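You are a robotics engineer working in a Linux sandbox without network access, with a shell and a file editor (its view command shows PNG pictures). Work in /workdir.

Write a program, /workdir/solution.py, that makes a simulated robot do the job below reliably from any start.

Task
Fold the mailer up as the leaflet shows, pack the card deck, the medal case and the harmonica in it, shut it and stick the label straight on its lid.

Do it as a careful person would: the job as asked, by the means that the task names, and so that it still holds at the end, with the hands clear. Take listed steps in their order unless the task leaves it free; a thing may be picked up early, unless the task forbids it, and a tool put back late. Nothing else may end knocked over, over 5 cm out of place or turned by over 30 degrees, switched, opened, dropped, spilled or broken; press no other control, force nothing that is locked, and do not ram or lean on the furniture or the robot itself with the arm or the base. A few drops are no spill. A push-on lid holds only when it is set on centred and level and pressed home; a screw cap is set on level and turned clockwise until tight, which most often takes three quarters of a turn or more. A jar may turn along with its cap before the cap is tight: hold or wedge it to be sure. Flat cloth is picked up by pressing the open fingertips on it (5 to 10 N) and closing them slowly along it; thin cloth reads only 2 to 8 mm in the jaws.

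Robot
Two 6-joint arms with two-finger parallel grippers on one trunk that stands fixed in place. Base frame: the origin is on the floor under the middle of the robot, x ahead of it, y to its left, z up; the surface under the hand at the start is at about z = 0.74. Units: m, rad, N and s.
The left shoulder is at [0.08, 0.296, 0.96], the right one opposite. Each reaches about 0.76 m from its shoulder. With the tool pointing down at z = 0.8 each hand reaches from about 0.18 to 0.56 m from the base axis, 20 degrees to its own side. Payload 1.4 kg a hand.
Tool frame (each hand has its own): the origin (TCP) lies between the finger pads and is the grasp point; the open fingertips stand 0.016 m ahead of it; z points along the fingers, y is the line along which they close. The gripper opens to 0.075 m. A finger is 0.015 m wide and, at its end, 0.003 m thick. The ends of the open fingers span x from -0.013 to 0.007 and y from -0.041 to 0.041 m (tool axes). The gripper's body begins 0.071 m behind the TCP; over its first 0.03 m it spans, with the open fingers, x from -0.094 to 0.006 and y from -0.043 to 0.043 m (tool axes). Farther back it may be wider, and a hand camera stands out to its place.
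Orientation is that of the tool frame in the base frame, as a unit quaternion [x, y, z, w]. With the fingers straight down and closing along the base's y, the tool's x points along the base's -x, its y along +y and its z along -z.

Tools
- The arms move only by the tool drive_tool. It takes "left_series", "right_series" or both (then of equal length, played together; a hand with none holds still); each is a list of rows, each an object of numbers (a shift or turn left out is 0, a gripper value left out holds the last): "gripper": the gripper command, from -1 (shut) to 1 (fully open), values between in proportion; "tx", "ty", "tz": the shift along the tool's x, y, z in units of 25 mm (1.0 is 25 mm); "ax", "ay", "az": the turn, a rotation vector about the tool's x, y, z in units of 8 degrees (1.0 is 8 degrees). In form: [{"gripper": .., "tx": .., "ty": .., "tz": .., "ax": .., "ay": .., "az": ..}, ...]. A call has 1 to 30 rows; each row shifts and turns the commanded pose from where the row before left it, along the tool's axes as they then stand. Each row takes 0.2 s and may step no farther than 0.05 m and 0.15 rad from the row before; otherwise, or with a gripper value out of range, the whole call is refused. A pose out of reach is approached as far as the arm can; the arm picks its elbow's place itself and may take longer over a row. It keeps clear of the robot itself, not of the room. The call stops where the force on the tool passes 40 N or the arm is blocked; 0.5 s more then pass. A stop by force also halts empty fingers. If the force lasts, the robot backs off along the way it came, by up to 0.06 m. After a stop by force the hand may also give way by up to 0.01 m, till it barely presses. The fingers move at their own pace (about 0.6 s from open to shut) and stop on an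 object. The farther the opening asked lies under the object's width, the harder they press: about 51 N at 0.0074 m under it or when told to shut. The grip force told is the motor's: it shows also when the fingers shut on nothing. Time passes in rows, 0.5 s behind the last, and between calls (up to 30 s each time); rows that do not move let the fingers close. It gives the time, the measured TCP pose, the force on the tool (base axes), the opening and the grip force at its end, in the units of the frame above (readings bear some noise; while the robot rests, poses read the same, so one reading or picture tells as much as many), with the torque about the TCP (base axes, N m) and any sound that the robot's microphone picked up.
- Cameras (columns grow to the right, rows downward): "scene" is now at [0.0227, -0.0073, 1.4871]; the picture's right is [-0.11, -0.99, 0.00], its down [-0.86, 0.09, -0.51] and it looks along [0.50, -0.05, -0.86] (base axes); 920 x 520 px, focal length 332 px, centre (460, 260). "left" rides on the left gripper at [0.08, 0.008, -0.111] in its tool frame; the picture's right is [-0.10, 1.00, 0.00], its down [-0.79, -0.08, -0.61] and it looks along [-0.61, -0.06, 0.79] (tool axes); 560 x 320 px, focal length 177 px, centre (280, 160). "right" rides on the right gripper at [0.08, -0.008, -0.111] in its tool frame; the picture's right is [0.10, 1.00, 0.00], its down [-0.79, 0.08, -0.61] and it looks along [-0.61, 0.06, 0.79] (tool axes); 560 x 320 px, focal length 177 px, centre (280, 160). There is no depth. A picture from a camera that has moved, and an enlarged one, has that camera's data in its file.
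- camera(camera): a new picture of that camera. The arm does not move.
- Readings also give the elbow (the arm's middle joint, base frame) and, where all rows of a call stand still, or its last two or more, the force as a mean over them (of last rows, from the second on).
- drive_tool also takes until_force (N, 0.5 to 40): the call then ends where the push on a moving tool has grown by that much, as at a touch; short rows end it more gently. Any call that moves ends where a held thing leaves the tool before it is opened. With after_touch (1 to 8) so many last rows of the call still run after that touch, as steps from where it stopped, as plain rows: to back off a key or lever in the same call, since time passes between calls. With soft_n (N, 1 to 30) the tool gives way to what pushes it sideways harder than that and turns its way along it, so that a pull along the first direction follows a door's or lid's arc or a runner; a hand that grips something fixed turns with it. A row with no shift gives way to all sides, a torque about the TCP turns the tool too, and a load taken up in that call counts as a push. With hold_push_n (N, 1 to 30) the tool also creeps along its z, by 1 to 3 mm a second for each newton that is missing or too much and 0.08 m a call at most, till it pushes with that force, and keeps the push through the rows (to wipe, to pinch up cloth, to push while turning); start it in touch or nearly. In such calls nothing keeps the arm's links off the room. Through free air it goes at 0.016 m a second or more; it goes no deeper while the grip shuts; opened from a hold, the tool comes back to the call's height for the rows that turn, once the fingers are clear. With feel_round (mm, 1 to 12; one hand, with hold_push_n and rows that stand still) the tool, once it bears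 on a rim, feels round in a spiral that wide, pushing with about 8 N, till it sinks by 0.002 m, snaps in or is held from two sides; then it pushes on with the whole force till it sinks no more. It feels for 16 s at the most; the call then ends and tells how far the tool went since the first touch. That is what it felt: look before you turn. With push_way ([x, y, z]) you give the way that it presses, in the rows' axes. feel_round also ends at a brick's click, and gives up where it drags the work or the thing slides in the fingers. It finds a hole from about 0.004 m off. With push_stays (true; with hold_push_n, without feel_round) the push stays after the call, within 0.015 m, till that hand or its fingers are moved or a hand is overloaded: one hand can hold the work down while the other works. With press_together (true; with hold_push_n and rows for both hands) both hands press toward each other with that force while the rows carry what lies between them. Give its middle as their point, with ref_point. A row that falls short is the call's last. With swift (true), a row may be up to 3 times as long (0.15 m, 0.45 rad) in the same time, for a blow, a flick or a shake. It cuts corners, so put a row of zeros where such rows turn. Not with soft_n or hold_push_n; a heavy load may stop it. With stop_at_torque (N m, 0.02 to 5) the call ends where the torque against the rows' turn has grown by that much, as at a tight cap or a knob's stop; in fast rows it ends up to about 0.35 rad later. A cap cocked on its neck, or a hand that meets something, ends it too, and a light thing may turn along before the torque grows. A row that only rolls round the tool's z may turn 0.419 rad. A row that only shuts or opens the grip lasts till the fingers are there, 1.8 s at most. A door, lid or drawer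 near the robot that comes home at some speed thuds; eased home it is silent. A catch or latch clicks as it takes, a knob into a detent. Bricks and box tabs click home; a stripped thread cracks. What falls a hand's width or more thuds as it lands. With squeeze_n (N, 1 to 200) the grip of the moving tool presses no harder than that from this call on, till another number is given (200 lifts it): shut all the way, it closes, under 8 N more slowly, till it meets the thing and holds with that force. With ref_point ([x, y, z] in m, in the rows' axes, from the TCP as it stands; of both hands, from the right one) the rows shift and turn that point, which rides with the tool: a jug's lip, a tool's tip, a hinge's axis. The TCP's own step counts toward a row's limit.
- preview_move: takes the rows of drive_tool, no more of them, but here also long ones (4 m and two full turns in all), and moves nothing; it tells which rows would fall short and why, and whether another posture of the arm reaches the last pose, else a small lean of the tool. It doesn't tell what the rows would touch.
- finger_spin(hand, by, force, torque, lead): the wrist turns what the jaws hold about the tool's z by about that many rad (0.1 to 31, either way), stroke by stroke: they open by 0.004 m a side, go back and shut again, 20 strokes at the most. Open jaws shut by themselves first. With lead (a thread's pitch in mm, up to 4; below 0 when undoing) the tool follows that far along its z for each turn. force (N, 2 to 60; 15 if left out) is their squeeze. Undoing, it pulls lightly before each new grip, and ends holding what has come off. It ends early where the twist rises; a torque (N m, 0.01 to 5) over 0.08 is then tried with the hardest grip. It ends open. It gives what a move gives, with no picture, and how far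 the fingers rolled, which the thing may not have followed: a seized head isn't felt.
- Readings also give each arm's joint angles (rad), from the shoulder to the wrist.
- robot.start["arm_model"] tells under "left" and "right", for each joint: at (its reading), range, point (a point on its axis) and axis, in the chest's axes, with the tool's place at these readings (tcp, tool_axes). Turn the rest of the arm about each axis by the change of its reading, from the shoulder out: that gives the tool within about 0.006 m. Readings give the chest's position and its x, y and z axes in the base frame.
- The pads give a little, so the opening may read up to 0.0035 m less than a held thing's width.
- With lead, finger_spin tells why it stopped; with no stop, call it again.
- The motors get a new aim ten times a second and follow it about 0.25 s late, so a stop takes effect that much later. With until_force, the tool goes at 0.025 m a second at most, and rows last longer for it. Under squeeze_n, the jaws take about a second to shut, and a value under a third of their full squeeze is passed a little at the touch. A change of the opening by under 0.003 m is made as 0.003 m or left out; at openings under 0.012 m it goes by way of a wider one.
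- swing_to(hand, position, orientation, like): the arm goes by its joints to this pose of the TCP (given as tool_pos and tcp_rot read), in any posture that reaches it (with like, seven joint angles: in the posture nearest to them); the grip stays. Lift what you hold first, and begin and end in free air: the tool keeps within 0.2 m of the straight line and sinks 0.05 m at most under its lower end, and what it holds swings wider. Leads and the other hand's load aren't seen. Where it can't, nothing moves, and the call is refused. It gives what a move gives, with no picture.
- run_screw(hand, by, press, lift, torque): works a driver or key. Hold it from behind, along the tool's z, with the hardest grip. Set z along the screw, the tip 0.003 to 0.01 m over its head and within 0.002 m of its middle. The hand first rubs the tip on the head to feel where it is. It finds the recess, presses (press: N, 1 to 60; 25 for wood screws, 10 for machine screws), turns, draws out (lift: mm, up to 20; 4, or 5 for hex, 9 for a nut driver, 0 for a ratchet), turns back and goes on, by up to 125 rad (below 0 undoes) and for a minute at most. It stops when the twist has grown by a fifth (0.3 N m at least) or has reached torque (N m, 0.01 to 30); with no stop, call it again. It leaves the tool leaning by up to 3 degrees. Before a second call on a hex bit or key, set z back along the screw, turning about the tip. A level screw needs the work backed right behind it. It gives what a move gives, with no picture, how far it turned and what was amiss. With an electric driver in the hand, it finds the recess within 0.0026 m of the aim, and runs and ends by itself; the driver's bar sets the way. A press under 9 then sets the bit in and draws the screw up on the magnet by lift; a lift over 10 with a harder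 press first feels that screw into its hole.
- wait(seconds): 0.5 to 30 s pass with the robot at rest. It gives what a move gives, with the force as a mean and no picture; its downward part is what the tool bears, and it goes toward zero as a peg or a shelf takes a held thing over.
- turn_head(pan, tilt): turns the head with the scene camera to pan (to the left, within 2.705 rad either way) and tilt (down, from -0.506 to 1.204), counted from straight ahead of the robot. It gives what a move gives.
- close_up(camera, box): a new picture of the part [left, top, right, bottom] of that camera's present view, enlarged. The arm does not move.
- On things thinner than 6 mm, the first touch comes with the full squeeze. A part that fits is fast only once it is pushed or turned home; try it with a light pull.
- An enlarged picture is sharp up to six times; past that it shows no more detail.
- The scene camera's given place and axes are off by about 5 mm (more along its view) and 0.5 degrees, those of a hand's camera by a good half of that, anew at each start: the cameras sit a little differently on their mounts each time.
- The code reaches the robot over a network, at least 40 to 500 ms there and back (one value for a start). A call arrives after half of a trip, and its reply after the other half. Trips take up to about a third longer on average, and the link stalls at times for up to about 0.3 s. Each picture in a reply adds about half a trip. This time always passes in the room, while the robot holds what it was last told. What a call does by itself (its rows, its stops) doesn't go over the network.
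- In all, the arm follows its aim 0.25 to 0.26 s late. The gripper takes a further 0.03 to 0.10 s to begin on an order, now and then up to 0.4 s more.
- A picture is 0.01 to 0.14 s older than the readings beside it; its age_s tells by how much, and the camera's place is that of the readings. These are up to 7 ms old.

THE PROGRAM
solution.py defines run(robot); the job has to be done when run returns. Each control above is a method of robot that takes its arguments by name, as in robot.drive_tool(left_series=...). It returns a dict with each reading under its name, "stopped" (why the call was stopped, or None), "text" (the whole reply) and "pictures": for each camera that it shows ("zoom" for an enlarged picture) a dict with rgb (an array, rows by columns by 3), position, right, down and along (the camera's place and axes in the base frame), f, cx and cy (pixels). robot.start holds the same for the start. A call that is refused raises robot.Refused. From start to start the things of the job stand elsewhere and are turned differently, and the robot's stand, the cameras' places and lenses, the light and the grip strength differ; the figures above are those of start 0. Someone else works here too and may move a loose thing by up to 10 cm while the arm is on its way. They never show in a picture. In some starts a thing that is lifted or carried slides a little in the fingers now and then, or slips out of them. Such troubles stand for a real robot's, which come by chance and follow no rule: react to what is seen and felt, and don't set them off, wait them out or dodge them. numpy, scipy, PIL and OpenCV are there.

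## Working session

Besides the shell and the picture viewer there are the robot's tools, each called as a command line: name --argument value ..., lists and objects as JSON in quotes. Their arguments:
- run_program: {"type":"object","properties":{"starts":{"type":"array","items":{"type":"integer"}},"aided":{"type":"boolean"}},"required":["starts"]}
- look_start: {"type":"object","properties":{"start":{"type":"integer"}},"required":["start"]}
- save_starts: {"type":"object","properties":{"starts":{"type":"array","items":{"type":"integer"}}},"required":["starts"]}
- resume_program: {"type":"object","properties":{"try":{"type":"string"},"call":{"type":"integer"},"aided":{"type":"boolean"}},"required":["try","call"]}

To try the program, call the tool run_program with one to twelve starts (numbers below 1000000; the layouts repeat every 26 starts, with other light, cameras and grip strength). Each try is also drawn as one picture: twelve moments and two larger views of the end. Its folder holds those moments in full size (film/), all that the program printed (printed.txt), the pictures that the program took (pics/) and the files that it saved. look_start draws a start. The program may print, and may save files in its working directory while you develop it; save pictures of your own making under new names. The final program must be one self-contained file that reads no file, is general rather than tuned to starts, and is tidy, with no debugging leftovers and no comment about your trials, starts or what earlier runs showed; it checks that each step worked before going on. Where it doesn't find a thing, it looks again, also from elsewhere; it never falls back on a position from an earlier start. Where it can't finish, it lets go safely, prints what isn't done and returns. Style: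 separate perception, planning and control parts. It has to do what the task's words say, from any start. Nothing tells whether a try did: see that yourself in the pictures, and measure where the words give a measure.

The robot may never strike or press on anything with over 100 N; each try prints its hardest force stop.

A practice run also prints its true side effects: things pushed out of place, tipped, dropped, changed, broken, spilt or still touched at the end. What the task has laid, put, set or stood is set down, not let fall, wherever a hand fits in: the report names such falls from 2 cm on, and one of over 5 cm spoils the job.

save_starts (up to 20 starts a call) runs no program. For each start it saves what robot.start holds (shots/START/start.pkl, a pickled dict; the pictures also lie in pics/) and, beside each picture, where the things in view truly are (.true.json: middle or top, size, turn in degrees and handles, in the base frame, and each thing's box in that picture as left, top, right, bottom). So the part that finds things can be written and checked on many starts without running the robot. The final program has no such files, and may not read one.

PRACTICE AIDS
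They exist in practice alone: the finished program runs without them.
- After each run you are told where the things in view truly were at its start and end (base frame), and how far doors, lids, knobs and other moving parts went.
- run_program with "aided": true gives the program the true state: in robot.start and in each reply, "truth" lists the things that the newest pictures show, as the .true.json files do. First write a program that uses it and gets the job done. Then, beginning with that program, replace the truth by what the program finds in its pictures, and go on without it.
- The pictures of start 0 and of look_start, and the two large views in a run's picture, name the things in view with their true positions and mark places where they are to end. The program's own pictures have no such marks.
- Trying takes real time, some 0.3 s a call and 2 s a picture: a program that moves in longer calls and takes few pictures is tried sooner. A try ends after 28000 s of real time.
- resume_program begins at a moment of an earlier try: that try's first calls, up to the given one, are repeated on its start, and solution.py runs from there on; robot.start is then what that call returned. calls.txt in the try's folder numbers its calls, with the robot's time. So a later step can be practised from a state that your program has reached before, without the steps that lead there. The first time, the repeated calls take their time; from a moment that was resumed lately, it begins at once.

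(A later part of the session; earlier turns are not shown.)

run_program --starts '[0,4,8,10,16,21,3,17,19,25]' --aided true

```text
start 0: the program ran to its end; ended at 1456 s after 516 calls; force stops 0; side effects: none; picture: runs/085_start0/film.png
truly, at the start (base frame, m): mailer middle [0.507, 0.155, 0.741], turned -164.0 degrees; card deck middle [0.408, 0.357, 0.748], turned -161.0 degrees; mailer inside top [0.508, 0.151, 0.743], turned -164.0 degrees; medal case middle [0.61, 0.402, 0.748], turned -10.0 degrees; harmonica middle [0.438, -0.406, 0.748], turned -82.0 degrees; label middle [0.487, -0.242, 0.815], turned -114.0 degrees; mailer right front ear middle [0.364, 0.212, 0.741], turned to -0.0 degrees (shut 90.0, open 0.0); mailer right outer wall middle [0.377, 0.118, 0.741], turned to -0.0 degrees (shut 90.0, open 0.0); mailer front wall middle [0.481, 0.247, 0.741], turned to 0.0 degrees (shut 90.0, open 0.0); mailer right wall top middle [0.339, 0.107, 0.741], turned to 0.0 degrees (shut 90.0, open 0.0); mailer right lid wing middle [0.449, -0.058, 0.741], turned to 0.0 degrees (shut 90.0, open 0.0); mailer right inner wall middle [0.301, 0.096, 0.741], turned to -0.0 degrees (shut 90.0, open 0.0); mailer right back ear middle [0.416, 0.031, 0.741], turned to 0.0 degrees (shut 90.0, open 0.0); label feeder middle [0.522, -0.258, 0.777], turned -114.0 degrees; mailer left front ear middle [0.598, 0.279, 0.741], turned to -0.0 degrees (shut 90.0, open 0.0); mailer lid middle [0.559, -0.027, 0.741], turned to -0.0 degrees (shut 90.0, open 0.0)
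truly, at the end (base frame, m): mailer middle [0.432, -0.001, 0.741], turned -94.0 degrees; medal case middle [0.435, 0.0, 0.768], turned -4.0 degrees; harmonica middle [0.437, -0.002, 0.785], turned 86.0 degrees; label middle [0.425, -0.021, 0.814], turned -94.0 degrees; mailer right wall top middle [0.426, -0.096, 0.815], turned to 89.1 degrees (shut 90.0, open 0.0); mailer right front ear middle [0.393, -0.094, 0.777], turned to 89.5 degrees (shut 90.0, open 0.0); label feeder middle [0.522, -0.258, 0.777], turned -114.0 degrees; mailer left front ear middle [0.405, 0.096, 0.777], turned to 89.5 degrees (shut 90.0, open 0.0); mailer left wall top middle [0.438, 0.094, 0.815], turned to 90.4 degrees (shut 90.0, open 0.0); mailer right outer wall middle [0.425, -0.1, 0.778], turned to 89.6 degrees (shut 90.0, open 0.0); mailer right inner wall middle [0.426, -0.092, 0.779], turned to 90.3 degrees (shut 90.0, open 0.0); mailer right lid wing middle [0.428, -0.088, 0.785], turned to 89.2 degrees (shut 90.0, open 0.0); mailer left outer wall middle [0.438, 0.097, 0.778], turned to 89.6 degrees (shut 90.0, open 0.0); mailer left inner wall middle [0.438, 0.09, 0.779], turned to 89.1 degrees (shut 90.0, open 0.0); mailer left lid wing middle [0.439, 0.086, 0.785], turned to 89.2 degrees (shut 90.0, open 0.0); mailer front wall middle [0.372, 0.003, 0.778], turned to 89.3 degrees (shut 90.0, open 0.0)
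truly, parts that move: mailer right front ear turns from 90 (shut) to 0 (open) degrees: -0 at the start, -10.8 to 145.2 on the way, 89.5 at the end; mailer right outer wall turns from 90 (shut) to 0 (open) degrees: -0 at the start, -0.1 to 90.3 on the way, 89.6 at the end; mailer front wall turns from 90 (shut) to 0 (open) degrees: 0 at the start, 0 to 140.2 on the way, 89.3 at the end; mailer right wall top turns from 90 (shut) to 0 (open) degrees: 0 at the start, -0.1 to 90 on the way, 89.1 at the end; mailer right lid wing turns from 90 (shut) to 0 (open) degrees: 0 at the start, -0.3 to 100.6 on the way, 89.2 at the end; mailer right inner wall turns from 90 (shut) to 0 (open) degrees: -0 at the start, -0 to 108.9 on the way, 90.3 at the end; mailer right back ear turns from 90 (shut) to 0 (open) degrees: 0 at the start, -16.7 to 143.7 on the way, 89.5 at the end; mailer left front ear turns from 90 (shut) to 0 (open) degrees: -0 at the start, -10.8 to 150.2 on the way, 89.5 at the end
DONE 11

start 4: the program ran to its end; ended at 1364 s after 508 calls; force stops 0; side effects: none; picture: runs/085_start4/film.png
truly, at the start (base frame, m): mailer middle [0.27, -0.22, 0.741], turned -108.0 degrees; card deck middle [0.49, 0.131, 0.748], turned -155.0 degrees; mailer inside top [0.274, -0.221, 0.743], turned -108.0 degrees; medal case middle [0.257, 0.167, 0.748], turned 31.0 degrees; harmonica middle [0.351, -0.524, 0.748], turned -121.0 degrees; label middle [0.482, -0.506, 0.815], turned -87.0 degrees; mailer right back ear middle [0.323, -0.364, 0.741], turned to 0.0 degrees (shut 90.0, open 0.0); mailer right outer wall middle [0.229, -0.348, 0.741], turned to -0.0 degrees (shut 90.0, open 0.0); mailer right wall top middle [0.216, -0.386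, 0.741], turned to 0.0 degrees (shut 90.0, open 0.0); mailer right lid wing middle [0.415, -0.387, 0.741], turned to 0.0 degrees (shut 90.0, open 0.0); mailer right inner wall middle [0.204, -0.424, 0.741], turned to 0.0 degrees (shut 90.0, open 0.0); mailer back wall middle [0.361, -0.249, 0.741], turned to -0.0 degrees (shut 90.0, open 0.0); mailer lid middle [0.451, -0.278, 0.741], turned to -0.0 degrees (shut 90.0, open 0.0); label feeder middle [0.52, -0.504, 0.777], turned -87.0 degrees; mailer front wall middle [0.18, -0.191, 0.741], turned to -0.0 degrees (shut 90.0, open 0.0); mailer tuck flap middle [0.537, -0.306, 0.741], turned to -0.0 degrees (shut 90.0, open 0.0)
truly, at the end (base frame, m): mailer middle [0.43, 0.003, 0.741], turned -93.0 degrees; medal case middle [0.432, 0.003, 0.768], turned -3.0 degrees; harmonica middle [0.432, 0.0, 0.785], turned 88.0 degrees; label middle [0.426, -0.016, 0.814], turned -93.0 degrees; mailer right wall top middle [0.426, -0.092, 0.815], turned to 89.2 degrees (shut 90.0, open 0.0); mailer right front ear middle [0.393, -0.09, 0.777], turned to 89.5 degrees (shut 90.0, open 0.0); mailer left front ear middle [0.401, 0.1, 0.777], turned to 89.5 degrees (shut 90.0, open 0.0); mailer left wall top middle [0.434, 0.098, 0.814], turned to 90.5 degrees (shut 90.0, open 0.0); mailer right outer wall middle [0.426, -0.095, 0.778], turned to 89.6 degrees (shut 90.0, open 0.0); mailer right inner wall middle [0.426, -0.088, 0.779], turned to 90.2 degrees (shut 90.0, open 0.0); mailer left outer wall middle [0.434, 0.102, 0.778], turned to 89.6 degrees (shut 90.0, open 0.0); mailer right lid wing middle [0.428, -0.084, 0.785], turned to 89.2 degrees (shut 90.0, open 0.0); mailer left inner wall middle [0.434, 0.095, 0.778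], turned to 89.0 degrees (shut 90.0, open 0.0); mailer left lid wing middle [0.435, 0.091, 0.785], turned to 89.2 degrees (shut 90.0, open 0.0); label feeder middle [0.52, -0.504, 0.777], turned -87.0 degrees; mailer front wall middle [0.371, 0.006, 0.778], turned to 89.3 degrees (shut 90.0, open 0.0)
truly, parts that move: mailer right back ear turns from 90 (shut) to 0 (open) degrees: 0 at the start, -0.9 to 138.5 on the way, 89.5 at the end; mailer right outer wall turns from 90 (shut) to 0 (open) degrees: -0 at the start, -0.1 to 90.3 on the way, 89.6 at the end; mailer right wall top turns from 90 (shut) to 0 (open) degrees: 0 at the start, -0.9 to 90.4 on the way, 89.2 at the end; mailer right lid wing turns from 90 (shut) to 0 (open) degrees: 0 at the start, 0 to 97.9 on the way, 89.2 at the end; mailer right inner wall turns from 90 (shut) to 0 (open) degrees: 0 at the start, -1.6 to 111.2 on the way, 90.2 at the end; mailer back wall turns from 90 (shut) to 0 (open) degrees: -0 at the start, -0 to 142.8 on the way, 91 at the end; mailer lid turns from 90 (shut) to 0 (open) degrees: -0 at the start, -25.1 to 91.3 on the way, 91.3 at the end; mailer front wall turns from 90 (shut) to 0 (open) degrees: -0 at the start, -0 to 138.3 on the way, 89.3 at the end
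DONE 11

start 8: the program ran to its end; ended at 1357 s after 534 calls; force stops 0; side effects: none; picture: runs/085_start8/film.png
truly, at the start (base frame, m): mailer middle [0.441, 0.104, 0.741], turned 129.0 degrees; card deck middle [0.432, 0.477, 0.748], turned -61.0 degrees; mailer inside top [0.438, 0.101, 0.743], turned 129.0 degrees; medal case middle [0.425, 0.328, 0.748], turned 180.0 degrees; harmonica middle [0.363, -0.325, 0.748], turned 55.0 degrees; label middle [0.567, -0.25, 0.815], turned -86.0 degrees; mailer left lid wing middle [0.366, -0.104, 0.741], turned to 0.0 degrees (shut 90.0, open 0.0); mailer right wall top middle [0.331, 0.24, 0.741], turned to 0.0 degrees (shut 90.0, open 0.0); mailer right inner wall middle [0.306, 0.27, 0.741], turned to 0.0 degrees (shut 90.0, open 0.0); mailer right outer wall middle [0.356, 0.209, 0.741], turned to -0.0 degrees (shut 90.0, open 0.0); mailer lid middle [0.294, -0.015, 0.741], turned to -0.0 degrees (shut 90.0, open 0.0); mailer tuck flap middle [0.224, -0.072, 0.741], turned to -0.0 degrees (shut 90.0, open 0.0); mailer right back ear middle [0.291, 0.139, 0.741], turned to 0.0 degrees (shut 90.0, open 0.0); mailer left back ear middle [0.444, -0.05, 0.741], turned to 0.0 degrees (shut 90.0, open 0.0); mailer right front ear middle [0.438, 0.257, 0.741], turned to -0.0 degrees (shut 90.0, open 0.0); mailer back wall middle [0.367, 0.044, 0.741], turned to -0.0 degrees (shut 90.0, open 0.0)
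truly, at the end (base frame, m): mailer middle [0.433, 0.005, 0.741], turned -93.0 degrees; medal case middle [0.432, 0.007, 0.768], turned 175.0 degrees; harmonica middle [0.438, 0.003, 0.785], turned 73.0 degrees; label middle [0.429, -0.021, 0.814], turned -93.0 degrees; mailer right wall top middle [0.428, -0.09, 0.814], turned to 93.5 degrees (shut 90.0, open 0.0); mailer right front ear middle [0.395, -0.089, 0.777], turned to 89.5 degrees (shut 90.0, open 0.0); mailer left front ear middle [0.405, 0.101, 0.777], turned to 89.5 degrees (shut 90.0, open 0.0); mailer left wall top middle [0.438, 0.1, 0.814], turned to 90.5 degrees (shut 90.0, open 0.0); mailer right outer wall middle [0.428, -0.094, 0.778], turned to 89.6 degrees (shut 90.0, open 0.0); mailer right inner wall middle [0.428, -0.087, 0.778], turned to 85.9 degrees (shut 90.0, open 0.0); mailer right lid wing middle [0.43, -0.083, 0.785], turned to 89.2 degrees (shut 90.0, open 0.0); mailer left outer wall middle [0.438, 0.103, 0.778], turned to 89.6 degrees (shut 90.0, open 0.0); mailer left inner wall middle [0.438, 0.096, 0.778], turned to 88.9 degrees (shut 90.0, open 0.0); mailer left lid wing middle [0.439, 0.092, 0.785], turned to 89.2 degrees (shut 90.0, open 0.0); mailer front wall middle [0.374, 0.008, 0.778], turned to 89.3 degrees (shut 90.0, open 0.0); mailer tuck flap middle [0.377, 0.008, 0.777], turned to 88.4 degrees (shut 90.0, open 0.0)
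truly, parts that move: mailer left lid wing turns from 90 (shut) to 0 (open) degrees: 0 at the start, 0 to 100.5 on the way, 89.2 at the end; mailer right wall top turns from 90 (shut) to 0 (open) degrees: 0 at the start, -0.1 to 94.9 on the way, 93.5 at the end; mailer right inner wall turns from 90 (shut) to 0 (open) degrees: 0 at the start, 0 to 117.4 on the way, 85.9 at the end; mailer right outer wall turns from 90 (shut) to 0 (open) degrees: -0 at the start, -0.1 to 90.3 on the way, 89.6 at the end; mailer lid turns from 90 (shut) to 0 (open) degrees: -0 at the start, -25.4 to 91.3 on the way, 91.3 at the end; mailer tuck flap turns from 90 (shut) to 0 (open) degrees: -0 at the start, -0 to 122.6 on the way, 88.4 at the end; mailer right back ear turns from 90 (shut) to 0 (open) degrees: 0 at the start, -12.6 to 138.1 on the way, 89.5 at the end; mailer left back ear turns from 90 (shut) to 0 (open) degrees: 0 at the start, -12.6 to 137.5 on the way, 89.5 at the end
DONE 11

start 10: the program ran to its end; ended at 1499 s after 591 calls; force stops 0; side effects: none; picture: runs/085_start10/film.png
truly, at the start (base frame, m): mailer middle [0.313, 0.141, 0.741], turned -116.0 degrees; card deck middle [0.241, 0.377, 0.748], turned -27.0 degrees; mailer inside top [0.316, 0.139, 0.743], turned -116.0 degrees; medal case middle [0.514, 0.393, 0.748], turned -79.0 degrees; harmonica middle [0.342, -0.233, 0.748], turned 99.0 degrees; label middle [0.448, -0.198, 0.815], turned -107.0 degrees; mailer right outer wall middle [0.254, 0.019, 0.741], turned to -0.0 degrees (shut 90.0, open 0.0); mailer right wall top middle [0.236, -0.017, 0.741], turned to 0.0 degrees (shut 90.0, open 0.0); mailer left inner wall middle [0.407, 0.333, 0.741], turned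 to 0.0 degrees (shut 90.0, open 0.0); mailer right inner wall middle [0.219, -0.052, 0.741], turned to 0.0 degrees (shut 90.0, open 0.0); mailer left wall top middle [0.389, 0.298, 0.741], turned to 0.0 degrees (shut 90.0, open 0.0); mailer right back ear middle [0.344, -0.01, 0.741], turned to 0.0 degrees (shut 90.0, open 0.0); mailer left front ear middle [0.281, 0.291, 0.741], turned to -0.0 degrees (shut 90.0, open 0.0); mailer left outer wall middle [0.372, 0.262, 0.741], turned to -0.0 degrees (shut 90.0, open 0.0); mailer right front ear middle [0.175, 0.073, 0.741], turned to -0.0 degrees (shut 90.0, open 0.0); mailer back wall middle [0.399, 0.099, 0.741], turned to -0.0 degrees (shut 90.0, open 0.0)
truly, at the end (base frame, m): mailer middle [0.451, 0.036, 0.741], turned -65.0 degrees; medal case middle [0.453, 0.041, 0.768], turned 24.0 degrees; harmonica middle [0.458, 0.029, 0.785], turned 84.0 degrees; label middle [0.446, 0.011, 0.815], turned -69.0 degrees; mailer left wall top middle [0.41, 0.123, 0.815], turned to 89.6 degrees (shut 90.0, open 0.0); mailer left front ear middle [0.381, 0.109, 0.777], turned to 89.5 degrees (shut 90.0, open 0.0); label feeder middle [0.485, -0.209, 0.777], turned -107.0 degrees; mailer left outer wall middle [0.409, 0.126, 0.778], turned to 89.6 degrees (shut 90.0, open 0.0); mailer left inner wall middle [0.412, 0.119, 0.779], turned to 89.9 degrees (shut 90.0, open 0.0); mailer left lid wing middle [0.415, 0.116, 0.785], turned to 89.2 degrees (shut 90.0, open 0.0); mailer right front ear middle [0.461, -0.064, 0.777], turned to 89.5 degrees (shut 90.0, open 0.0); mailer lid middle [0.451, 0.037, 0.813], turned to 91.4 degrees (shut 90.0, open 0.0); mailer right wall top middle [0.491, -0.05, 0.814], turned to 93.5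 degrees (shut 90.0, open 0.0); mailer front wall middle [0.397, 0.011, 0.778], turned to 89.7 degrees (shut 90.0, open 0.0); mailer tuck flap middle [0.4, 0.013, 0.778], turned to 88.3 degrees (shut 90.0, open 0.0); mailer right outer wall middle [0.492, -0.053, 0.778], turned to 89.6 degrees (shut 90.0, open 0.0)
truly, parts that move: mailer right outer wall turns from 90 (shut) to 0 (open) degrees: -0 at the start, -0.1 to 90.3 on the way, 89.6 at the end; mailer right wall top turns from 90 (shut) to 0 (open) degrees: 0 at the start, -0.1 to 94.8 on the way, 93.5 at the end; mailer left inner wall turns from 90 (shut) to 0 (open) degrees: 0 at the start, -0.2 to 104.4 on the way, 89.9 at the end; mailer right inner wall turns from 90 (shut) to 0 (open) degrees: 0 at the start, -1.6 to 112.8 on the way, 86 at the end; mailer left wall top turns from 90 (shut) to 0 (open) degrees: 0 at the start, 0 to 99.4 on the way, 89.6 at the end; mailer right back ear turns from 90 (shut) to 0 (open) degrees: 0 at the start, -5.2 to 139.2 on the way, 89.5 at the end; mailer left front ear turns from 90 (shut) to 0 (open) degrees: -0 at the start, -10.1 to 147.1 on the way, 89.5 at the end; mailer left outer wall turns from 90 (shut) to 0 (open) degrees: -0 at the start, -0 to 90.3 on the way, 89.6 at the end
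DONE 11

start 16: the program ran to its end; ended at 1301 s after 530 calls; force stops 0; side effects: none; picture: runs/085_start16/film.png
truly, at the start (base frame, m): mailer middle [0.419, -0.098, 0.741], turned 19.0 degrees; card deck middle [0.498, 0.299, 0.748], turned 123.0 degrees; mailer inside top [0.418, -0.094, 0.743], turned 19.0 degrees; medal case middle [0.372, 0.259, 0.748], turned -137.0 degrees; harmonica middle [0.256, -0.374, 0.748], turned -60.0 degrees; label middle [0.348, -0.394, 0.815], turned -72.0 degrees; mailer left front ear middle [0.334, -0.226, 0.741], turned to -0.0 degrees (shut 90.0, open 0.0); mailer left outer wall middle [0.291, -0.141, 0.741], turned to -0.0 degrees (shut 90.0, open 0.0); mailer left wall top middle [0.253, -0.154, 0.741], turned to 0.0 degrees (shut 90.0, open 0.0); mailer front wall middle [0.449, -0.188, 0.741], turned to 0.0 degrees (shut 90.0, open 0.0); mailer left inner wall middle [0.216, -0.167, 0.741], turned to 0.0 degrees (shut 90.0, open 0.0); label feeder middle [0.384, -0.382, 0.777], turned -72.0 degrees; mailer left lid wing middle [0.25, 0.045, 0.741], turned to 0.0 degrees (shut 90.0, open 0.0); mailer lid middle [0.358, 0.082, 0.741], turned to -0.0 degrees (shut 90.0, open 0.0); mailer left back ear middle [0.274, -0.048, 0.741], turned to 0.0 degrees (shut 90.0, open 0.0); mailer tuck flap middle [0.329, 0.167, 0.741], turned to -0.0 degrees (shut 90.0, open 0.0)
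truly, at the end (base frame, m): mailer middle [0.439, -0.014, 0.741], turned -77.0 degrees; medal case middle [0.443, -0.012, 0.768], turned -169.0 degrees; harmonica middle [0.446, -0.015, 0.785], turned -95.0 degrees; label middle [0.441, -0.04, 0.814], turned -77.0 degrees; label feeder middle [0.384, -0.382, 0.777], turned -72.0 degrees; mailer left wall top middle [0.419, 0.079, 0.815], turned to 89.5 degrees (shut 90.0, open 0.0); mailer left front ear middle [0.386, 0.072, 0.777], turned to 89.5 degrees (shut 90.0, open 0.0); mailer left outer wall middle [0.418, 0.082, 0.778], turned to 89.6 degrees (shut 90.0, open 0.0); mailer right front ear middle [0.428, -0.114, 0.777], turned to 89.5 degrees (shut 90.0, open 0.0); mailer left inner wall middle [0.419, 0.075, 0.779], turned to 89.9 degrees (shut 90.0, open 0.0); mailer left lid wing middle [0.422, 0.072, 0.785], turned to 89.2 degrees (shut 90.0, open 0.0); mailer right wall top middle [0.46, -0.107, 0.814], turned to 94.2 degrees (shut 90.0, open 0.0); mailer right outer wall middle [0.461, -0.11, 0.778], turned to 89.6 degrees (shut 90.0, open 0.0); mailer right inner wall middle [0.459, -0.103, 0.778], turned to 85.2 degrees (shut 90.0, open 0.0); mailer right lid wing middle [0.46, -0.099, 0.785], turned to 89.2 degrees (shut 90.0, open 0.0); mailer front wall middle [0.381, -0.027, 0.778], turned to 89.4 degrees (shut 90.0, open 0.0)
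truly, parts that move: mailer left front ear turns from 90 (shut) to 0 (open) degrees: -0 at the start, -7.3 to 147 on the way, 89.5 at the end; mailer left outer wall turns from 90 (shut) to 0 (open) degrees: -0 at the start, -0 to 90.3 on the way, 89.6 at the end; mailer left wall top turns from 90 (shut) to 0 (open) degrees: 0 at the start, 0 to 99.1 on the way, 89.5 at the end; mailer front wall turns from 90 (shut) to 0 (open) degrees: 0 at the start, 0 to 138.6 on the way, 89.4 at the end; mailer left inner wall turns from 90 (shut) to 0 (open) degrees: 0 at the start, -1.6 to 104.1 on the way, 89.9 at the end; mailer left lid wing turns from 90 (shut) to 0 (open) degrees: 0 at the start, -0.8 to 99.5 on the way, 89.2 at the end; mailer lid turns from 90 (shut) to 0 (open) degrees: -0 at the start, -24.2 to 91.5 on the way, 91.5 at the end; mailer left back ear turns from 90 (shut) to 0 (open) degrees: 0 at the start, -12.6 to 140.7 on the way, 89.5 at the end
DONE 11

start 21: the program ran to its end; ended at 1310 s after 516 calls; force stops 1, the hardest at 40 N; side effects: none; picture: runs/085_start21/film.png
truly, at the start (base frame, m): mailer middle [0.46, 0.095, 0.741], turned -49.0 degrees; card deck middle [0.373, 0.538, 0.748], turned -80.0 degrees; mailer inside top [0.464, 0.098, 0.743], turned -49.0 degrees; medal case middle [0.519, 0.434, 0.748], turned 175.0 degrees; harmonica middle [0.351, -0.31, 0.748], turned -46.0 degrees; label middle [0.622, -0.178, 0.815], turned -99.0 degrees; mailer front wall middle [0.389, 0.033, 0.741], turned to 0.0 degrees (shut 90.0, open 0.0); mailer left front ear middle [0.31, 0.125, 0.741], turned to -0.0 degrees (shut 90.0, open 0.0); mailer left inner wall middle [0.32, 0.257, 0.741], turned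 to 0.0 degrees (shut 90.0, open 0.0); mailer left wall top middle [0.345, 0.227, 0.741], turned to 0.0 degrees (shut 90.0, open 0.0); mailer left outer wall middle [0.372, 0.197, 0.741], turned to -0.0 degrees (shut 90.0, open 0.0); mailer right front ear middle [0.469, -0.058, 0.741], turned to -0.0 degrees (shut 90.0, open 0.0); mailer left back ear middle [0.452, 0.249, 0.741], turned to 0.0 degrees (shut 90.0, open 0.0); mailer right outer wall middle [0.549, -0.006, 0.741], turned to -0.0 degrees (shut 90.0, open 0.0); mailer left lid wing middle [0.528, 0.306, 0.741], turned to 0.0 degrees (shut 90.0, open 0.0); mailer back wall middle [0.533, 0.158, 0.741], turned to -0.0 degrees (shut 90.0, open 0.0)
truly, at the end (base frame, m): mailer middle [0.418, -0.002, 0.741], turned -94.0 degrees; medal case middle [0.42, -0.001, 0.768], turned 175.0 degrees; harmonica middle [0.423, -0.005, 0.785], turned 71.0 degrees; label middle [0.419, -0.025, 0.814], turned -94.0 degrees; mailer right wall top middle [0.411, -0.097, 0.814], turned to 93.5 degrees (shut 90.0, open 0.0); mailer right front ear middle [0.378, -0.095, 0.777], turned to 89.5 degrees (shut 90.0, open 0.0); mailer left front ear middle [0.392, 0.095, 0.777], turned to 89.5 degrees (shut 90.0, open 0.0); mailer left wall top middle [0.425, 0.093, 0.814], turned to 90.5 degrees (shut 90.0, open 0.0); mailer right outer wall middle [0.411, -0.1, 0.778], turned to 89.6 degrees (shut 90.0, open 0.0); mailer right inner wall middle [0.411, -0.093, 0.778], turned to 85.9 degrees (shut 90.0, open 0.0); mailer right lid wing middle [0.413, -0.089, 0.785], turned to 89.2 degrees (shut 90.0, open 0.0); mailer left outer wall middle [0.425, 0.096, 0.778], turned to 89.6 degrees (shut 90.0, open 0.0); mailer left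 inner wall middle [0.424, 0.089, 0.778], turned to 88.9 degrees (shut 90.0, open 0.0); mailer left lid wing middle [0.426, 0.085, 0.785], turned to 89.2 degrees (shut 90.0, open 0.0); mailer front wall middle [0.359, 0.002, 0.778], turned to 89.3 degrees (shut 90.0, open 0.0); mailer tuck flap middle [0.362, 0.002, 0.777], turned to 88.4 degrees (shut 90.0, open 0.0)
truly, parts that move: mailer front wall turns from 90 (shut) to 0 (open) degrees: 0 at the start, 0 to 137.2 on the way, 89.3 at the end; mailer left front ear turns from 90 (shut) to 0 (open) degrees: -0 at the start, -4.7 to 146.8 on the way, 89.5 at the end; mailer left inner wall turns from 90 (shut) to 0 (open) degrees: 0 at the start, -0.1 to 103.9 on the way, 88.9 at the end; mailer left wall top turns from 90 (shut) to 0 (open) degrees: 0 at the start, 0 to 99.4 on the way, 90.5 at the end; mailer left outer wall turns from 90 (shut) to 0 (open) degrees: -0 at the start, -0 to 90.3 on the way, 89.6 at the end; mailer right front ear turns from 90 (shut) to 0 (open) degrees: -0 at the start, -4.7 to 143.2 on the way, 89.5 at the end; mailer left back ear turns from 90 (shut) to 0 (open) degrees: 0 at the start, -13.7 to 140 on the way, 89.5 at the end; mailer right outer wall turns from 90 (shut) to 0 (open) degrees: -0 at the start, -0.1 to 90.4 on the way, 89.6 at the end
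DONE 11

start 3: the program ran to its end; ended at 1372 s after 532 calls; force stops 0; side effects: none; picture: runs/085_start3/film.png
truly, at the start (base frame, m): mailer middle [0.328, -0.069, 0.741], turned -108.0 degrees; card deck middle [0.415, 0.39, 0.748], turned 166.0 degrees; mailer inside top [0.332, -0.071, 0.743], turned -108.0 degrees; medal case middle [0.487, 0.222, 0.748], turned -22.0 degrees; harmonica middle [0.244, -0.434, 0.748], turned 170.0 degrees; label middle [0.351, -0.479, 0.815], turned -103.0 degrees; mailer left front ear middle [0.277, 0.075, 0.741], turned to -0.0 degrees (shut 90.0, open 0.0); mailer right back ear middle [0.379, -0.214, 0.741], turned to 0.0 degrees (shut 90.0, open 0.0); mailer right wall top middle [0.273, -0.235, 0.741], turned to 0.0 degrees (shut 90.0, open 0.0); mailer right outer wall middle [0.286, -0.198, 0.741], turned to -0.0 degrees (shut 90.0, open 0.0); mailer right inner wall middle [0.261, -0.273, 0.741], turned to 0.0 degrees (shut 90.0, open 0.0); mailer front wall middle [0.238, -0.04, 0.741], turned to -0.0 degrees (shut 90.0, open 0.0); mailer left outer wall middle [0.371, 0.059, 0.741], turned to -0.0 degrees (shut 90.0, open 0.0); mailer left wall top middle [0.383, 0.097, 0.741], turned to 0.0 degrees (shut 90.0, open 0.0); mailer right lid wing middle [0.472, -0.238, 0.741], turned to 0.0 degrees (shut 90.0, open 0.0); mailer left inner wall middle [0.395, 0.134, 0.741], turned to 0.0 degrees (shut 90.0, open 0.0)
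truly, at the end (base frame, m): mailer middle [0.42, 0.006, 0.741], turned -94.0 degrees; medal case middle [0.419, 0.008, 0.768], turned -4.0 degrees; harmonica middle [0.422, 0.003, 0.785], turned -108.0 degrees; label middle [0.414, -0.016, 0.814], turned -94.0 degrees; label feeder middle [0.388, -0.488, 0.777], turned -103.0 degrees; mailer right wall top middle [0.413, -0.089, 0.814], turned to 93.6 degrees (shut 90.0, open 0.0); mailer right front ear middle [0.38, -0.087, 0.777], turned to 89.5 degrees (shut 90.0, open 0.0); mailer left front ear middle [0.393, 0.103, 0.777], turned to 89.5 degrees (shut 90.0, open 0.0); mailer left wall top middle [0.426, 0.101, 0.814], turned to 90.4 degrees (shut 90.0, open 0.0); mailer right outer wall middle [0.413, -0.092, 0.778], turned to 89.6 degrees (shut 90.0, open 0.0); mailer right inner wall middle [0.413, -0.085, 0.778], turned to 85.8 degrees (shut 90.0, open 0.0); mailer right lid wing middle [0.415, -0.081, 0.785], turned to 89.2 degrees (shut 90.0, open 0.0); mailer left outer wall middle [0.426, 0.104, 0.778], turned to 89.6 degrees (shut 90.0, open 0.0); mailer left inner wall middle [0.426, 0.097, 0.779], turned to 89.0 degrees (shut 90.0, open 0.0); mailer left lid wing middle [0.427, 0.093, 0.785], turned to 89.2 degrees (shut 90.0, open 0.0); mailer front wall middle [0.36, 0.01, 0.778], turned to 89.3 degrees (shut 90.0, open 0.0)
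truly, parts that move: mailer left front ear turns from 90 (shut) to 0 (open) degrees: -0 at the start, -7.4 to 145.3 on the way, 89.5 at the end; mailer right back ear turns from 90 (shut) to 0 (open) degrees: 0 at the start, -1.6 to 138.6 on the way, 89.5 at the end; mailer right wall top turns from 90 (shut) to 0 (open) degrees: 0 at the start, -0.1 to 94.9 on the way, 93.6 at the end; mailer right outer wall turns from 90 (shut) to 0 (open) degrees: -0 at the start, -0.2 to 90.3 on the way, 89.6 at the end; mailer right inner wall turns from 90 (shut) to 0 (open) degrees: 0 at the start, 0 to 109.6 on the way, 85.8 at the end; mailer front wall turns from 90 (shut) to 0 (open) degrees: -0 at the start, -0 to 138.6 on the way, 89.3 at the end; mailer left outer wall turns from 90 (shut) to 0 (open) degrees: -0 at the start, -0 to 90.3 on the way, 89.6 at the end; mailer left wall top turns from 90 (shut) to 0 (open) degrees: 0 at the start, -0.7 to 99.1 on the way, 90.4 at the end
DONE 11

start 17: the program ran to its end; ended at 1411 s after 497 calls; force stops 0; side effects: none; picture: runs/085_start17/film.png
truly, at the start (base frame, m): mailer middle [0.462, -0.081, 0.741], turned 29.0 degrees; card deck middle [0.527, 0.36, 0.748], turned -14.0 degrees; mailer inside top [0.46, -0.077, 0.743], turned 29.0 degrees; medal case middle [0.399, 0.328, 0.748], turned 162.0 degrees; harmonica middle [0.444, -0.489, 0.748], turned -6.0 degrees; label middle [0.485, -0.355, 0.815], turned -61.0 degrees; mailer lid middle [0.37, 0.085, 0.741], turned to -0.0 degrees (shut 90.0, open 0.0); mailer tuck flap middle [0.326, 0.164, 0.741], turned to -0.0 degrees (shut 90.0, open 0.0); mailer left lid wing middle [0.27, 0.03, 0.741], turned to 0.0 degrees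 (shut 90.0, open 0.0); mailer back wall middle [0.415, 0.003, 0.741], turned to -0.0 degrees (shut 90.0, open 0.0); mailer left inner wall middle [0.274, -0.184, 0.741], turned to 0.0 degrees (shut 90.0, open 0.0); mailer left wall top middle [0.309, -0.165, 0.741], turned to 0.0 degrees (shut 90.0, open 0.0); mailer left front ear middle [0.401, -0.222, 0.741], turned to -0.0 degrees (shut 90.0, open 0.0); mailer left outer wall middle [0.344, -0.146, 0.741], turned to -0.0 degrees (shut 90.0, open 0.0); mailer right lid wing middle [0.47, 0.14, 0.741], turned to 0.0 degrees (shut 90.0, open 0.0); mailer left back ear middle [0.31, -0.057, 0.741], turned to 0.0 degrees (shut 90.0, open 0.0)
truly, at the end (base frame, m): mailer middle [0.429, -0.012, 0.741], turned -94.0 degrees; medal case middle [0.432, -0.009, 0.768], turned 177.0 degrees; harmonica middle [0.432, -0.016, 0.785], turned 71.0 degrees; label middle [0.421, -0.033, 0.814], turned -94.0 degrees; mailer right wall top middle [0.422, -0.107, 0.814], turned to 93.4 degrees (shut 90.0, open 0.0); mailer right front ear middle [0.389, -0.104, 0.777], turned to 89.5 degrees (shut 90.0, open 0.0); label feeder middle [0.519, -0.337, 0.777], turned -61.0 degrees; mailer left front ear middle [0.404, 0.085, 0.777], turned to 89.5 degrees (shut 90.0, open 0.0); mailer right outer wall middle [0.422, -0.11, 0.778], turned to 89.6 degrees (shut 90.0, open 0.0); mailer left wall top middle [0.437, 0.083, 0.814], turned to 90.4 degrees (shut 90.0, open 0.0); mailer right inner wall middle [0.422, -0.103, 0.778], turned to 86.0 degrees (shut 90.0, open 0.0); mailer right lid wing middle [0.424, -0.099, 0.785], turned to 89.2 degrees (shut 90.0, open 0.0); mailer left outer wall middle [0.437, 0.086, 0.778], turned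 to 89.6 degrees (shut 90.0, open 0.0); mailer left inner wall middle [0.437, 0.079, 0.779], turned to 89.1 degrees (shut 90.0, open 0.0); mailer left lid wing middle [0.438, 0.075, 0.785], turned to 89.2 degrees (shut 90.0, open 0.0); mailer front wall middle [0.37, -0.008, 0.778], turned to 89.3 degrees (shut 90.0, open 0.0)
truly, parts that move: mailer lid turns from 90 (shut) to 0 (open) degrees: -0 at the start, -22.6 to 91.3 on the way, 91.3 at the end; mailer tuck flap turns from 90 (shut) to 0 (open) degrees: -0 at the start, -0 to 123.2 on the way, 88.4 at the end; mailer left lid wing turns from 90 (shut) to 0 (open) degrees: 0 at the start, 0 to 97.6 on the way, 89.2 at the end; mailer back wall turns from 90 (shut) to 0 (open) degrees: -0 at the start, -0 to 143.4 on the way, 91 at the end; mailer left inner wall turns from 90 (shut) to 0 (open) degrees: 0 at the start, -1.3 to 103.9 on the way, 89.1 at the end; mailer left wall top turns from 90 (shut) to 0 (open) degrees: 0 at the start, 0 to 99.4 on the way, 90.4 at the end; mailer left front ear turns from 90 (shut) to 0 (open) degrees: -0 at the start, -5.5 to 144.9 on the way, 89.5 at the end; mailer left outer wall turns from 90 (shut) to 0 (open) degrees: -0 at the start, -0 to 90.3 on the way, 89.6 at the end
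DONE 11

start 19: the program ran to its end; ended at 1528 s after 567 calls; force stops 0; side effects: none; picture: runs/085_start19/film.png
truly, at the start (base frame, m): mailer middle [0.403, 0.078, 0.741], turned -134.0 degrees; card deck middle [0.311, 0.276, 0.748], turned -95.0 degrees; mailer inside top [0.406, 0.076, 0.743], turned -134.0 degrees; medal case middle [0.384, 0.448, 0.748], turned -8.0 degrees; harmonica middle [0.25, -0.296, 0.748], turned 162.0 degrees; label middle [0.571, -0.339, 0.815], turned -52.0 degrees; mailer right wall top middle [0.282, -0.048, 0.741], turned to 0.0 degrees (shut 90.0, open 0.0); mailer right inner wall middle [0.255, -0.076, 0.741], turned to 0.0 degrees (shut 90.0, open 0.0); mailer right back ear middle [0.387, -0.074, 0.741], turned to 0.0 degrees (shut 90.0, open 0.0); mailer right outer wall middle [0.309, -0.019, 0.741], turned to -0.0 degrees (shut 90.0, open 0.0); mailer right lid wing middle [0.46, -0.135, 0.741], turned to 0.0 degrees (shut 90.0, open 0.0); mailer front wall middle [0.334, 0.144, 0.741], turned to 0.0 degrees (shut 90.0, open 0.0); mailer right front ear middle [0.251, 0.056, 0.741], turned to -0.0 degrees (shut 90.0, open 0.0); mailer back wall middle [0.472, 0.012, 0.741], turned to -0.0 degrees (shut 90.0, open 0.0); mailer left front ear middle [0.419, 0.231, 0.741], turned to -0.0 degrees (shut 90.0, open 0.0); mailer lid middle [0.539, -0.053, 0.741], turned to -0.0 degrees (shut 90.0, open 0.0)
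truly, at the end (base frame, m): mailer middle [0.434, 0.004, 0.741], turned -80.0 degrees; medal case middle [0.435, 0.006, 0.768], turned 8.0 degrees; harmonica middle [0.437, 0.001, 0.785], turned -84.0 degrees; label middle [0.43, -0.018, 0.814], turned -80.0 degrees; mailer left wall top middle [0.417, 0.097, 0.815], turned to 90.3 degrees (shut 90.0, open 0.0); mailer left front ear middle [0.385, 0.092, 0.777], turned to 89.5 degrees (shut 90.0, open 0.0); mailer right front ear middle [0.418, -0.096, 0.777], turned to 89.5 degrees (shut 90.0, open 0.0); mailer left outer wall middle [0.416, 0.101, 0.778], turned to 89.6 degrees (shut 90.0, open 0.0); mailer right wall top middle [0.45, -0.09, 0.814], turned to 92.0 degrees (shut 90.0, open 0.0); mailer left inner wall middle [0.418, 0.094, 0.779], turned to 89.1 degrees (shut 90.0, open 0.0); mailer left lid wing middle [0.42, 0.09, 0.785], turned to 89.2 degrees (shut 90.0, open 0.0); mailer right outer wall middle [0.451, -0.093, 0.778], turned to 89.6 degrees (shut 90.0, open 0.0); mailer right inner wall middle [0.45, -0.086, 0.778], turned to 87.4 degrees (shut 90.0, open 0.0); mailer right lid wing middle [0.45, -0.082, 0.785], turned to 89.2 degrees (shut 90.0, open 0.0); mailer front wall middle [0.375, -0.007, 0.778], turned to 89.3 degrees (shut 90.0, open 0.0); mailer tuck flap middle [0.378, -0.006, 0.777], turned to 88.4 degrees (shut 90.0, open 0.0)
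truly, parts that move: mailer right wall top turns from 90 (shut) to 0 (open) degrees: 0 at the start, -0.9 to 94.8 on the way, 92 at the end; mailer right inner wall turns from 90 (shut) to 0 (open) degrees: 0 at the start, -0.9 to 107.6 on the way, 87.4 at the end; mailer right back ear turns from 90 (shut) to 0 (open) degrees: 0 at the start, -13.1 to 141.3 on the way, 89.5 at the end; mailer right outer wall turns from 90 (shut) to 0 (open) degrees: -0 at the start, -0.2 to 90.4 on the way, 89.6 at the end; mailer right lid wing turns from 90 (shut) to 0 (open) degrees: 0 at the start, 0 to 99.8 on the way, 89.2 at the end; mailer front wall turns from 90 (shut) to 0 (open) degrees: 0 at the start, 0 to 139.7 on the way, 89.3 at the end; mailer right front ear turns from 90 (shut) to 0 (open) degrees: -0 at the start, -9.6 to 146.5 on the way, 89.5 at the end; mailer back wall turns from 90 (shut) to 0 (open) degrees: -0 at the start, -0 to 142.3 on the way, 91 at the end
DONE 11

start 25: the program ran to its end; ended at 1355 s after 538 calls; force stops 0; side effects: none; picture: runs/085_start25/film.png
truly, at the start (base frame, m): mailer middle [0.486, 0.089, 0.741], turned -56.0 degrees; card deck middle [0.566, 0.434, 0.748], turned -10.0 degrees; mailer inside top [0.489, 0.091, 0.743], turned -56.0 degrees; medal case middle [0.403, 0.4, 0.748], turned 145.0 degrees; harmonica middle [0.425, -0.45, 0.748], turned 166.0 degrees; label middle [0.394, -0.275, 0.815], turned -92.0 degrees; mailer left front ear middle [0.34, 0.136, 0.741], turned to -0.0 degrees (shut 90.0, open 0.0); mailer left outer wall middle [0.41, 0.201, 0.741], turned to -0.0 degrees (shut 90.0, open 0.0); mailer left wall top middle [0.388, 0.233, 0.741], turned to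 0.0 degrees (shut 90.0, open 0.0); mailer left inner wall middle [0.366, 0.266, 0.741], turned to 0.0 degrees (shut 90.0, open 0.0); mailer front wall middle [0.407, 0.035, 0.741], turned to 0.0 degrees (shut 90.0, open 0.0); mailer left back ear middle [0.496, 0.242, 0.741], turned to 0.0 degrees (shut 90.0, open 0.0); mailer right front ear middle [0.476, -0.064, 0.741], turned to -0.0 degrees (shut 90.0, open 0.0); label feeder middle [0.432, -0.276, 0.777], turned -92.0 degrees; mailer back wall middle [0.565, 0.143, 0.741], turned to -0.0 degrees (shut 90.0, open 0.0); mailer left lid wing middle [0.578, 0.29, 0.741], turned to 0.0 degrees (shut 90.0, open 0.0)
truly, at the end (base frame, m): mailer middle [0.43, -0.007, 0.741], turned -92.0 degrees; medal case middle [0.43, -0.005, 0.768], turned 178.0 degrees; harmonica middle [0.431, -0.008, 0.785], turned -92.0 degrees; label middle [0.427, -0.028, 0.814], turned -91.0 degrees; label feeder middle [0.432, -0.276, 0.777], turned -92.0 degrees; mailer right wall top middle [0.426, -0.102, 0.814], turned to 93.3 degrees (shut 90.0, open 0.0); mailer right front ear middle [0.394, -0.101, 0.777], turned to 89.5 degrees (shut 90.0, open 0.0); mailer left front ear middle [0.4, 0.089, 0.777], turned to 89.5 degrees (shut 90.0, open 0.0); mailer left wall top middle [0.433, 0.088, 0.814], turned to 90.8 degrees (shut 90.0, open 0.0); mailer right outer wall middle [0.426, -0.106, 0.778], turned to 89.6 degrees (shut 90.0, open 0.0); mailer right inner wall middle [0.427, -0.099, 0.778], turned to 86.1 degrees (shut 90.0, open 0.0); mailer right lid wing middle [0.428, -0.095, 0.785], turned to 89.2 degrees (shut 90.0, open 0.0); mailer left outer wall middle [0.433, 0.091, 0.778], turned to 89.7 degrees (shut 90.0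, open 0.0); mailer left inner wall middle [0.433, 0.085, 0.778], turned to 89.6 degrees (shut 90.0, open 0.0); mailer left lid wing middle [0.434, 0.08, 0.785], turned to 88.3 degrees (shut 90.0, open 0.0); mailer front wall middle [0.37, -0.005, 0.778], turned to 89.3 degrees (shut 90.0, open 0.0)
truly, parts that move: mailer left front ear turns from 90 (shut) to 0 (open) degrees: -0 at the start, -9.3 to 148.1 on the way, 89.5 at the end; mailer left outer wall turns from 90 (shut) to 0 (open) degrees: -0 at the start, -0 to 90.3 on the way, 89.7 at the end; mailer left wall top turns from 90 (shut) to 0 (open) degrees: 0 at the start, 0 to 99.4 on the way, 90.8 at the end; mailer left inner wall turns from 90 (shut) to 0 (open) degrees: 0 at the start, -1.6 to 104.9 on the way, 89.6 at the end; mailer front wall turns from 90 (shut) to 0 (open) degrees: 0 at the start, 0 to 139.5 on the way, 89.3 at the end; mailer left back ear turns from 90 (shut) to 0 (open) degrees: 0 at the start, -12.7 to 137.1 on the way, 89.5 at the end; mailer right front ear turns from 90 (shut) to 0 (open) degrees: -0 at the start, -9.3 to 142.8 on the way, 89.5 at the end; mailer back wall turns from 90 (shut) to 0 (open) degrees: -0 at the start, -0 to 142.1 on the way, 91 at the end
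DONE 11
```

```bash
cd /workdir
for s in 0 4 8 10 16 21 3 17 19 25; do echo "--- $s: $(grep PROBE runs/085_start$s/log.txt | sed 's/ *PROBE//; s/ True//' | tr '\n' ' ')"; grep -E "SETBACK|GAVE|FAILED|STOP|NOWAY|leant" runs/085_start$s/log.txt | cut -c1-170 | head -6; done
for d in runs/085_start*; do echo "$d: $(awk '/lock_side/{f=1} /heard/{c=c "*"} f&&/LOOK/{s=""; for(i=1;i<=NF;i++) if($i~/^[RL](WT)=/) s=s $i " "; printf "%s%s| ", c, s; f=0;c=""}' $d/log.txt) $(grep label_on_lid $d/log.txt | tail -1 | cut -c18-150)"; done | cut -c1-250
```

```text
--- 0:  start 88.5  (0, 0.001, 30) load 89.7  rest 90.0  (0, 0.008, 40) load 89.1  rest 89.7  (0, 0.018, 40) load 88.8  rest 89.4 
--- 4:  start 88.4  (0, 0.001, 30) load 90.4  rest 90.2  (0, 0.008, 40) load 89.3  rest 89.9  (0, 0.018, 40) load 89.1  rest 89.5 
--- 8:  start 74.7  (0, 0.008, 40) load 89.7  rest 89.7  (0, 0.018, 40) load 89.5  rest 89.4  (-10, 0, 40) load 94.9  rest 94.9 
--- 10:  start 80.6  (0, 0.018, 40) load 88.2  rest 88.4  (-10, 0, 40) load 94.2  rest 94.8  (-10, 0.01, 40) load 94.7  rest 93.7 
  SETBACK 306 the left hand does not get there < let_go send halt
  SETBACK 311 the left hand does not get there < let_go send halt
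  SETBACK 314 the left hand does not get there < let_go send halt
  SETBACK 387 the left hand does not get there < send halt
  SETBACK 552 the label is not on the lid < _run_code <module> stick_label
--- 16:  start 88.3  (0, 0.018, 40) load 88.9  rest 89.3  (-10, 0, 40) load 94.2  rest 94.8  (-10, 0.01, 40) load 94.8  rest 94.9 
--- 21:  start 88.3  (0, 0.018, 40) load 88.7  rest 89.3  (-10, 0, 40) load 94.4  rest 94.8  (-10, 0.01, 40) load 94.2  rest 94.9 
   STOP 122 stopped in row 7 (right hand): the force on the tool passed its limit at 40 N (the readings are from after the stop); the commanded pose is now the measured o
  SETBACK 124 a move was stopped: stopped in row 7 (right hand): the force on the tool passed its limit at 40 N (the readings are from after the stop); the commanded pose
--- 3:  start 80.4  (0, 0.008, 40) load 88.7  rest 89.3  (0, 0.018, 40) load 88.7  rest 89.1  (-10, 0, 40) load 94.9  rest 94.9 
   STOP 412 stopped in row 3 (right hand): the held thing left the tool; the commanded pose is now the measured one
  SETBACK 414 a move was stopped: stopped in row 3 (right hand): the held thing left the tool; the commanded pose is now the measured one < send halt
--- 17:  start 80.4  (-10, 0, 40) load 94.5  rest 94.8  (-10, 0.01, 40) load 94.4  rest 94.8  (0, 0.001, 30) load 93.9  rest 93.7 
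   STOP 438 stopped in row 5 (right hand): the held thing left the tool; the commanded pose is now the measured one
  SETBACK 440 a move was stopped: stopped in row 5 (right hand): the held thing left the tool; the commanded pose is now the measured one < send halt
--- 19:  start 81.3  (-10, 0.01, 40) load 94.2  rest 94.8  (0, 0.001, 30) load 93.1  rest 93.1  (0, 0.008, 40) load 92.2  rest 92.2 
   STOP 362 stopped in row 3 (left hand): the held thing left the tool; the commanded pose is now the measured one
  SETBACK 364 a move was stopped: stopped in row 3 (left hand): the held thing left the tool; the commanded pose is now the measured one < send halt
   STOP 496 stopped in row 3 (right hand): the held thing left the tool; the commanded pose is now the measured one
  SETBACK 498 a move was stopped: stopped in row 3 (right hand): the held thing left the tool; the commanded pose is now the measured one < send halt
--- 25:  start 85.1  (-10, 0, 40) load 94.9  rest 94.9  (-10, 0.01, 40) load 94.4  rest 94.8  (0, 0.001, 30) load 93.7  rest 93.6 
  SETBACK 273 the right side does not lock < <module> fold_side
runs/085_start0: *RWT=86(88) | | *LWT=85(90) RWT=86(89) |  6 ('[ 1.  -6.5] 0.0', {'centre': [0.425, -0.021, 0.814], 'yaw': -94.0, 'tilt': 2, 'foot_top_z': [0.812, 0.816]})
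runs/085_start10: *RWT=84(81) | | *LWT=84(90) RWT=85(94) |  6 ('[ 1.5 -5. ] 0.0', {'centre': [0.446, 0.011, 0.814], 'yaw': -69.0, 'tilt': 1, 'foot_top_z': [0.813, 0.815]})
runs/085_start16: *RWT=86(88) | RWT=90(95) | *LWT=86(90) RWT=89(94) |  0 ('[ 3. -5.] -0.0', {'centre': [0.441, -0.04, 0.814], 'yaw': -77.0, 'tilt': 2, 'foot_top_z': [0.812, 0.816]})
runs/085_start17: *RWT=85(80) | RWT=85(94) | *LWT=86(90) RWT=86(94) |  7 ('[ 2. -6.] -0.0', {'centre': [0.421, -0.033, 0.814], 'yaw': -94.0, 'tilt': 2, 'foot_top_z': [0.812, 0.816]})
runs/085_start19: *RWT=86(81) | RWT=86(92) | *LWT=86(90) RWT=85(92) |  7 ('[-1. -8.] -0.5', {'centre': [0.43, -0.018, 0.814], 'yaw': -80.0, 'tilt': 2, 'foot_top_z': [0.812, 0.816]})
runs/085_start21: RWT=50(43) | *RWT=86(88) | RWT=86(95) | *LWT=85(91) RWT=87(94) |  6 ('[3.5 2. ] 0.5', {'centre': [0.419, -0.025, 0.814], 'yaw': -94.0, 'tilt': 2, 'foot_top_z': [0.812, 0.816]})
runs/085_start25: RWT=49(42) | RWT=49(42) | RWT=51(42) | *RWT=91(85) | | *LWT=87(90) |  8 ('[-0. -2.] 0.5', {'centre': [0.427, -0.028, 0.814], 'yaw': -91.0, 'tilt': 2, 'foot_top_z': [0.812, 0.817]})
runs/085_start3: *RWT=86(80) | RWT=86(95) | *LWT=87(90) RWT=87(94) |  2 ('[ 2.5 -6. ] -0.0', {'centre': [0.414, -0.016, 0.814], 'yaw': -94.0, 'tilt': 2, 'foot_top_z': [0.812, 0.816]})
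runs/085_start4: RWT=52(45) | *RWT=86(88) | | *LWT=85(90) |  8 ('[ 0.5 -3. ] 0.0', {'centre': [0.426, -0.016, 0.814], 'yaw': -93.0, 'tilt': 2, 'foot_top_z': [0.812, 0.816]})
runs/085_start8: RWT=52(42) | RWT=83(75) | *RWT=83(95) | *LWT=87(90) RWT=83(94) |  4 ('[ 6.  -4.5] 0.5', {'centre': [0.429, -0.021, 0.814], 'yaw': -93.0, 'tilt': 2, 'foot_top_z': [0.812, 0.816]})
```

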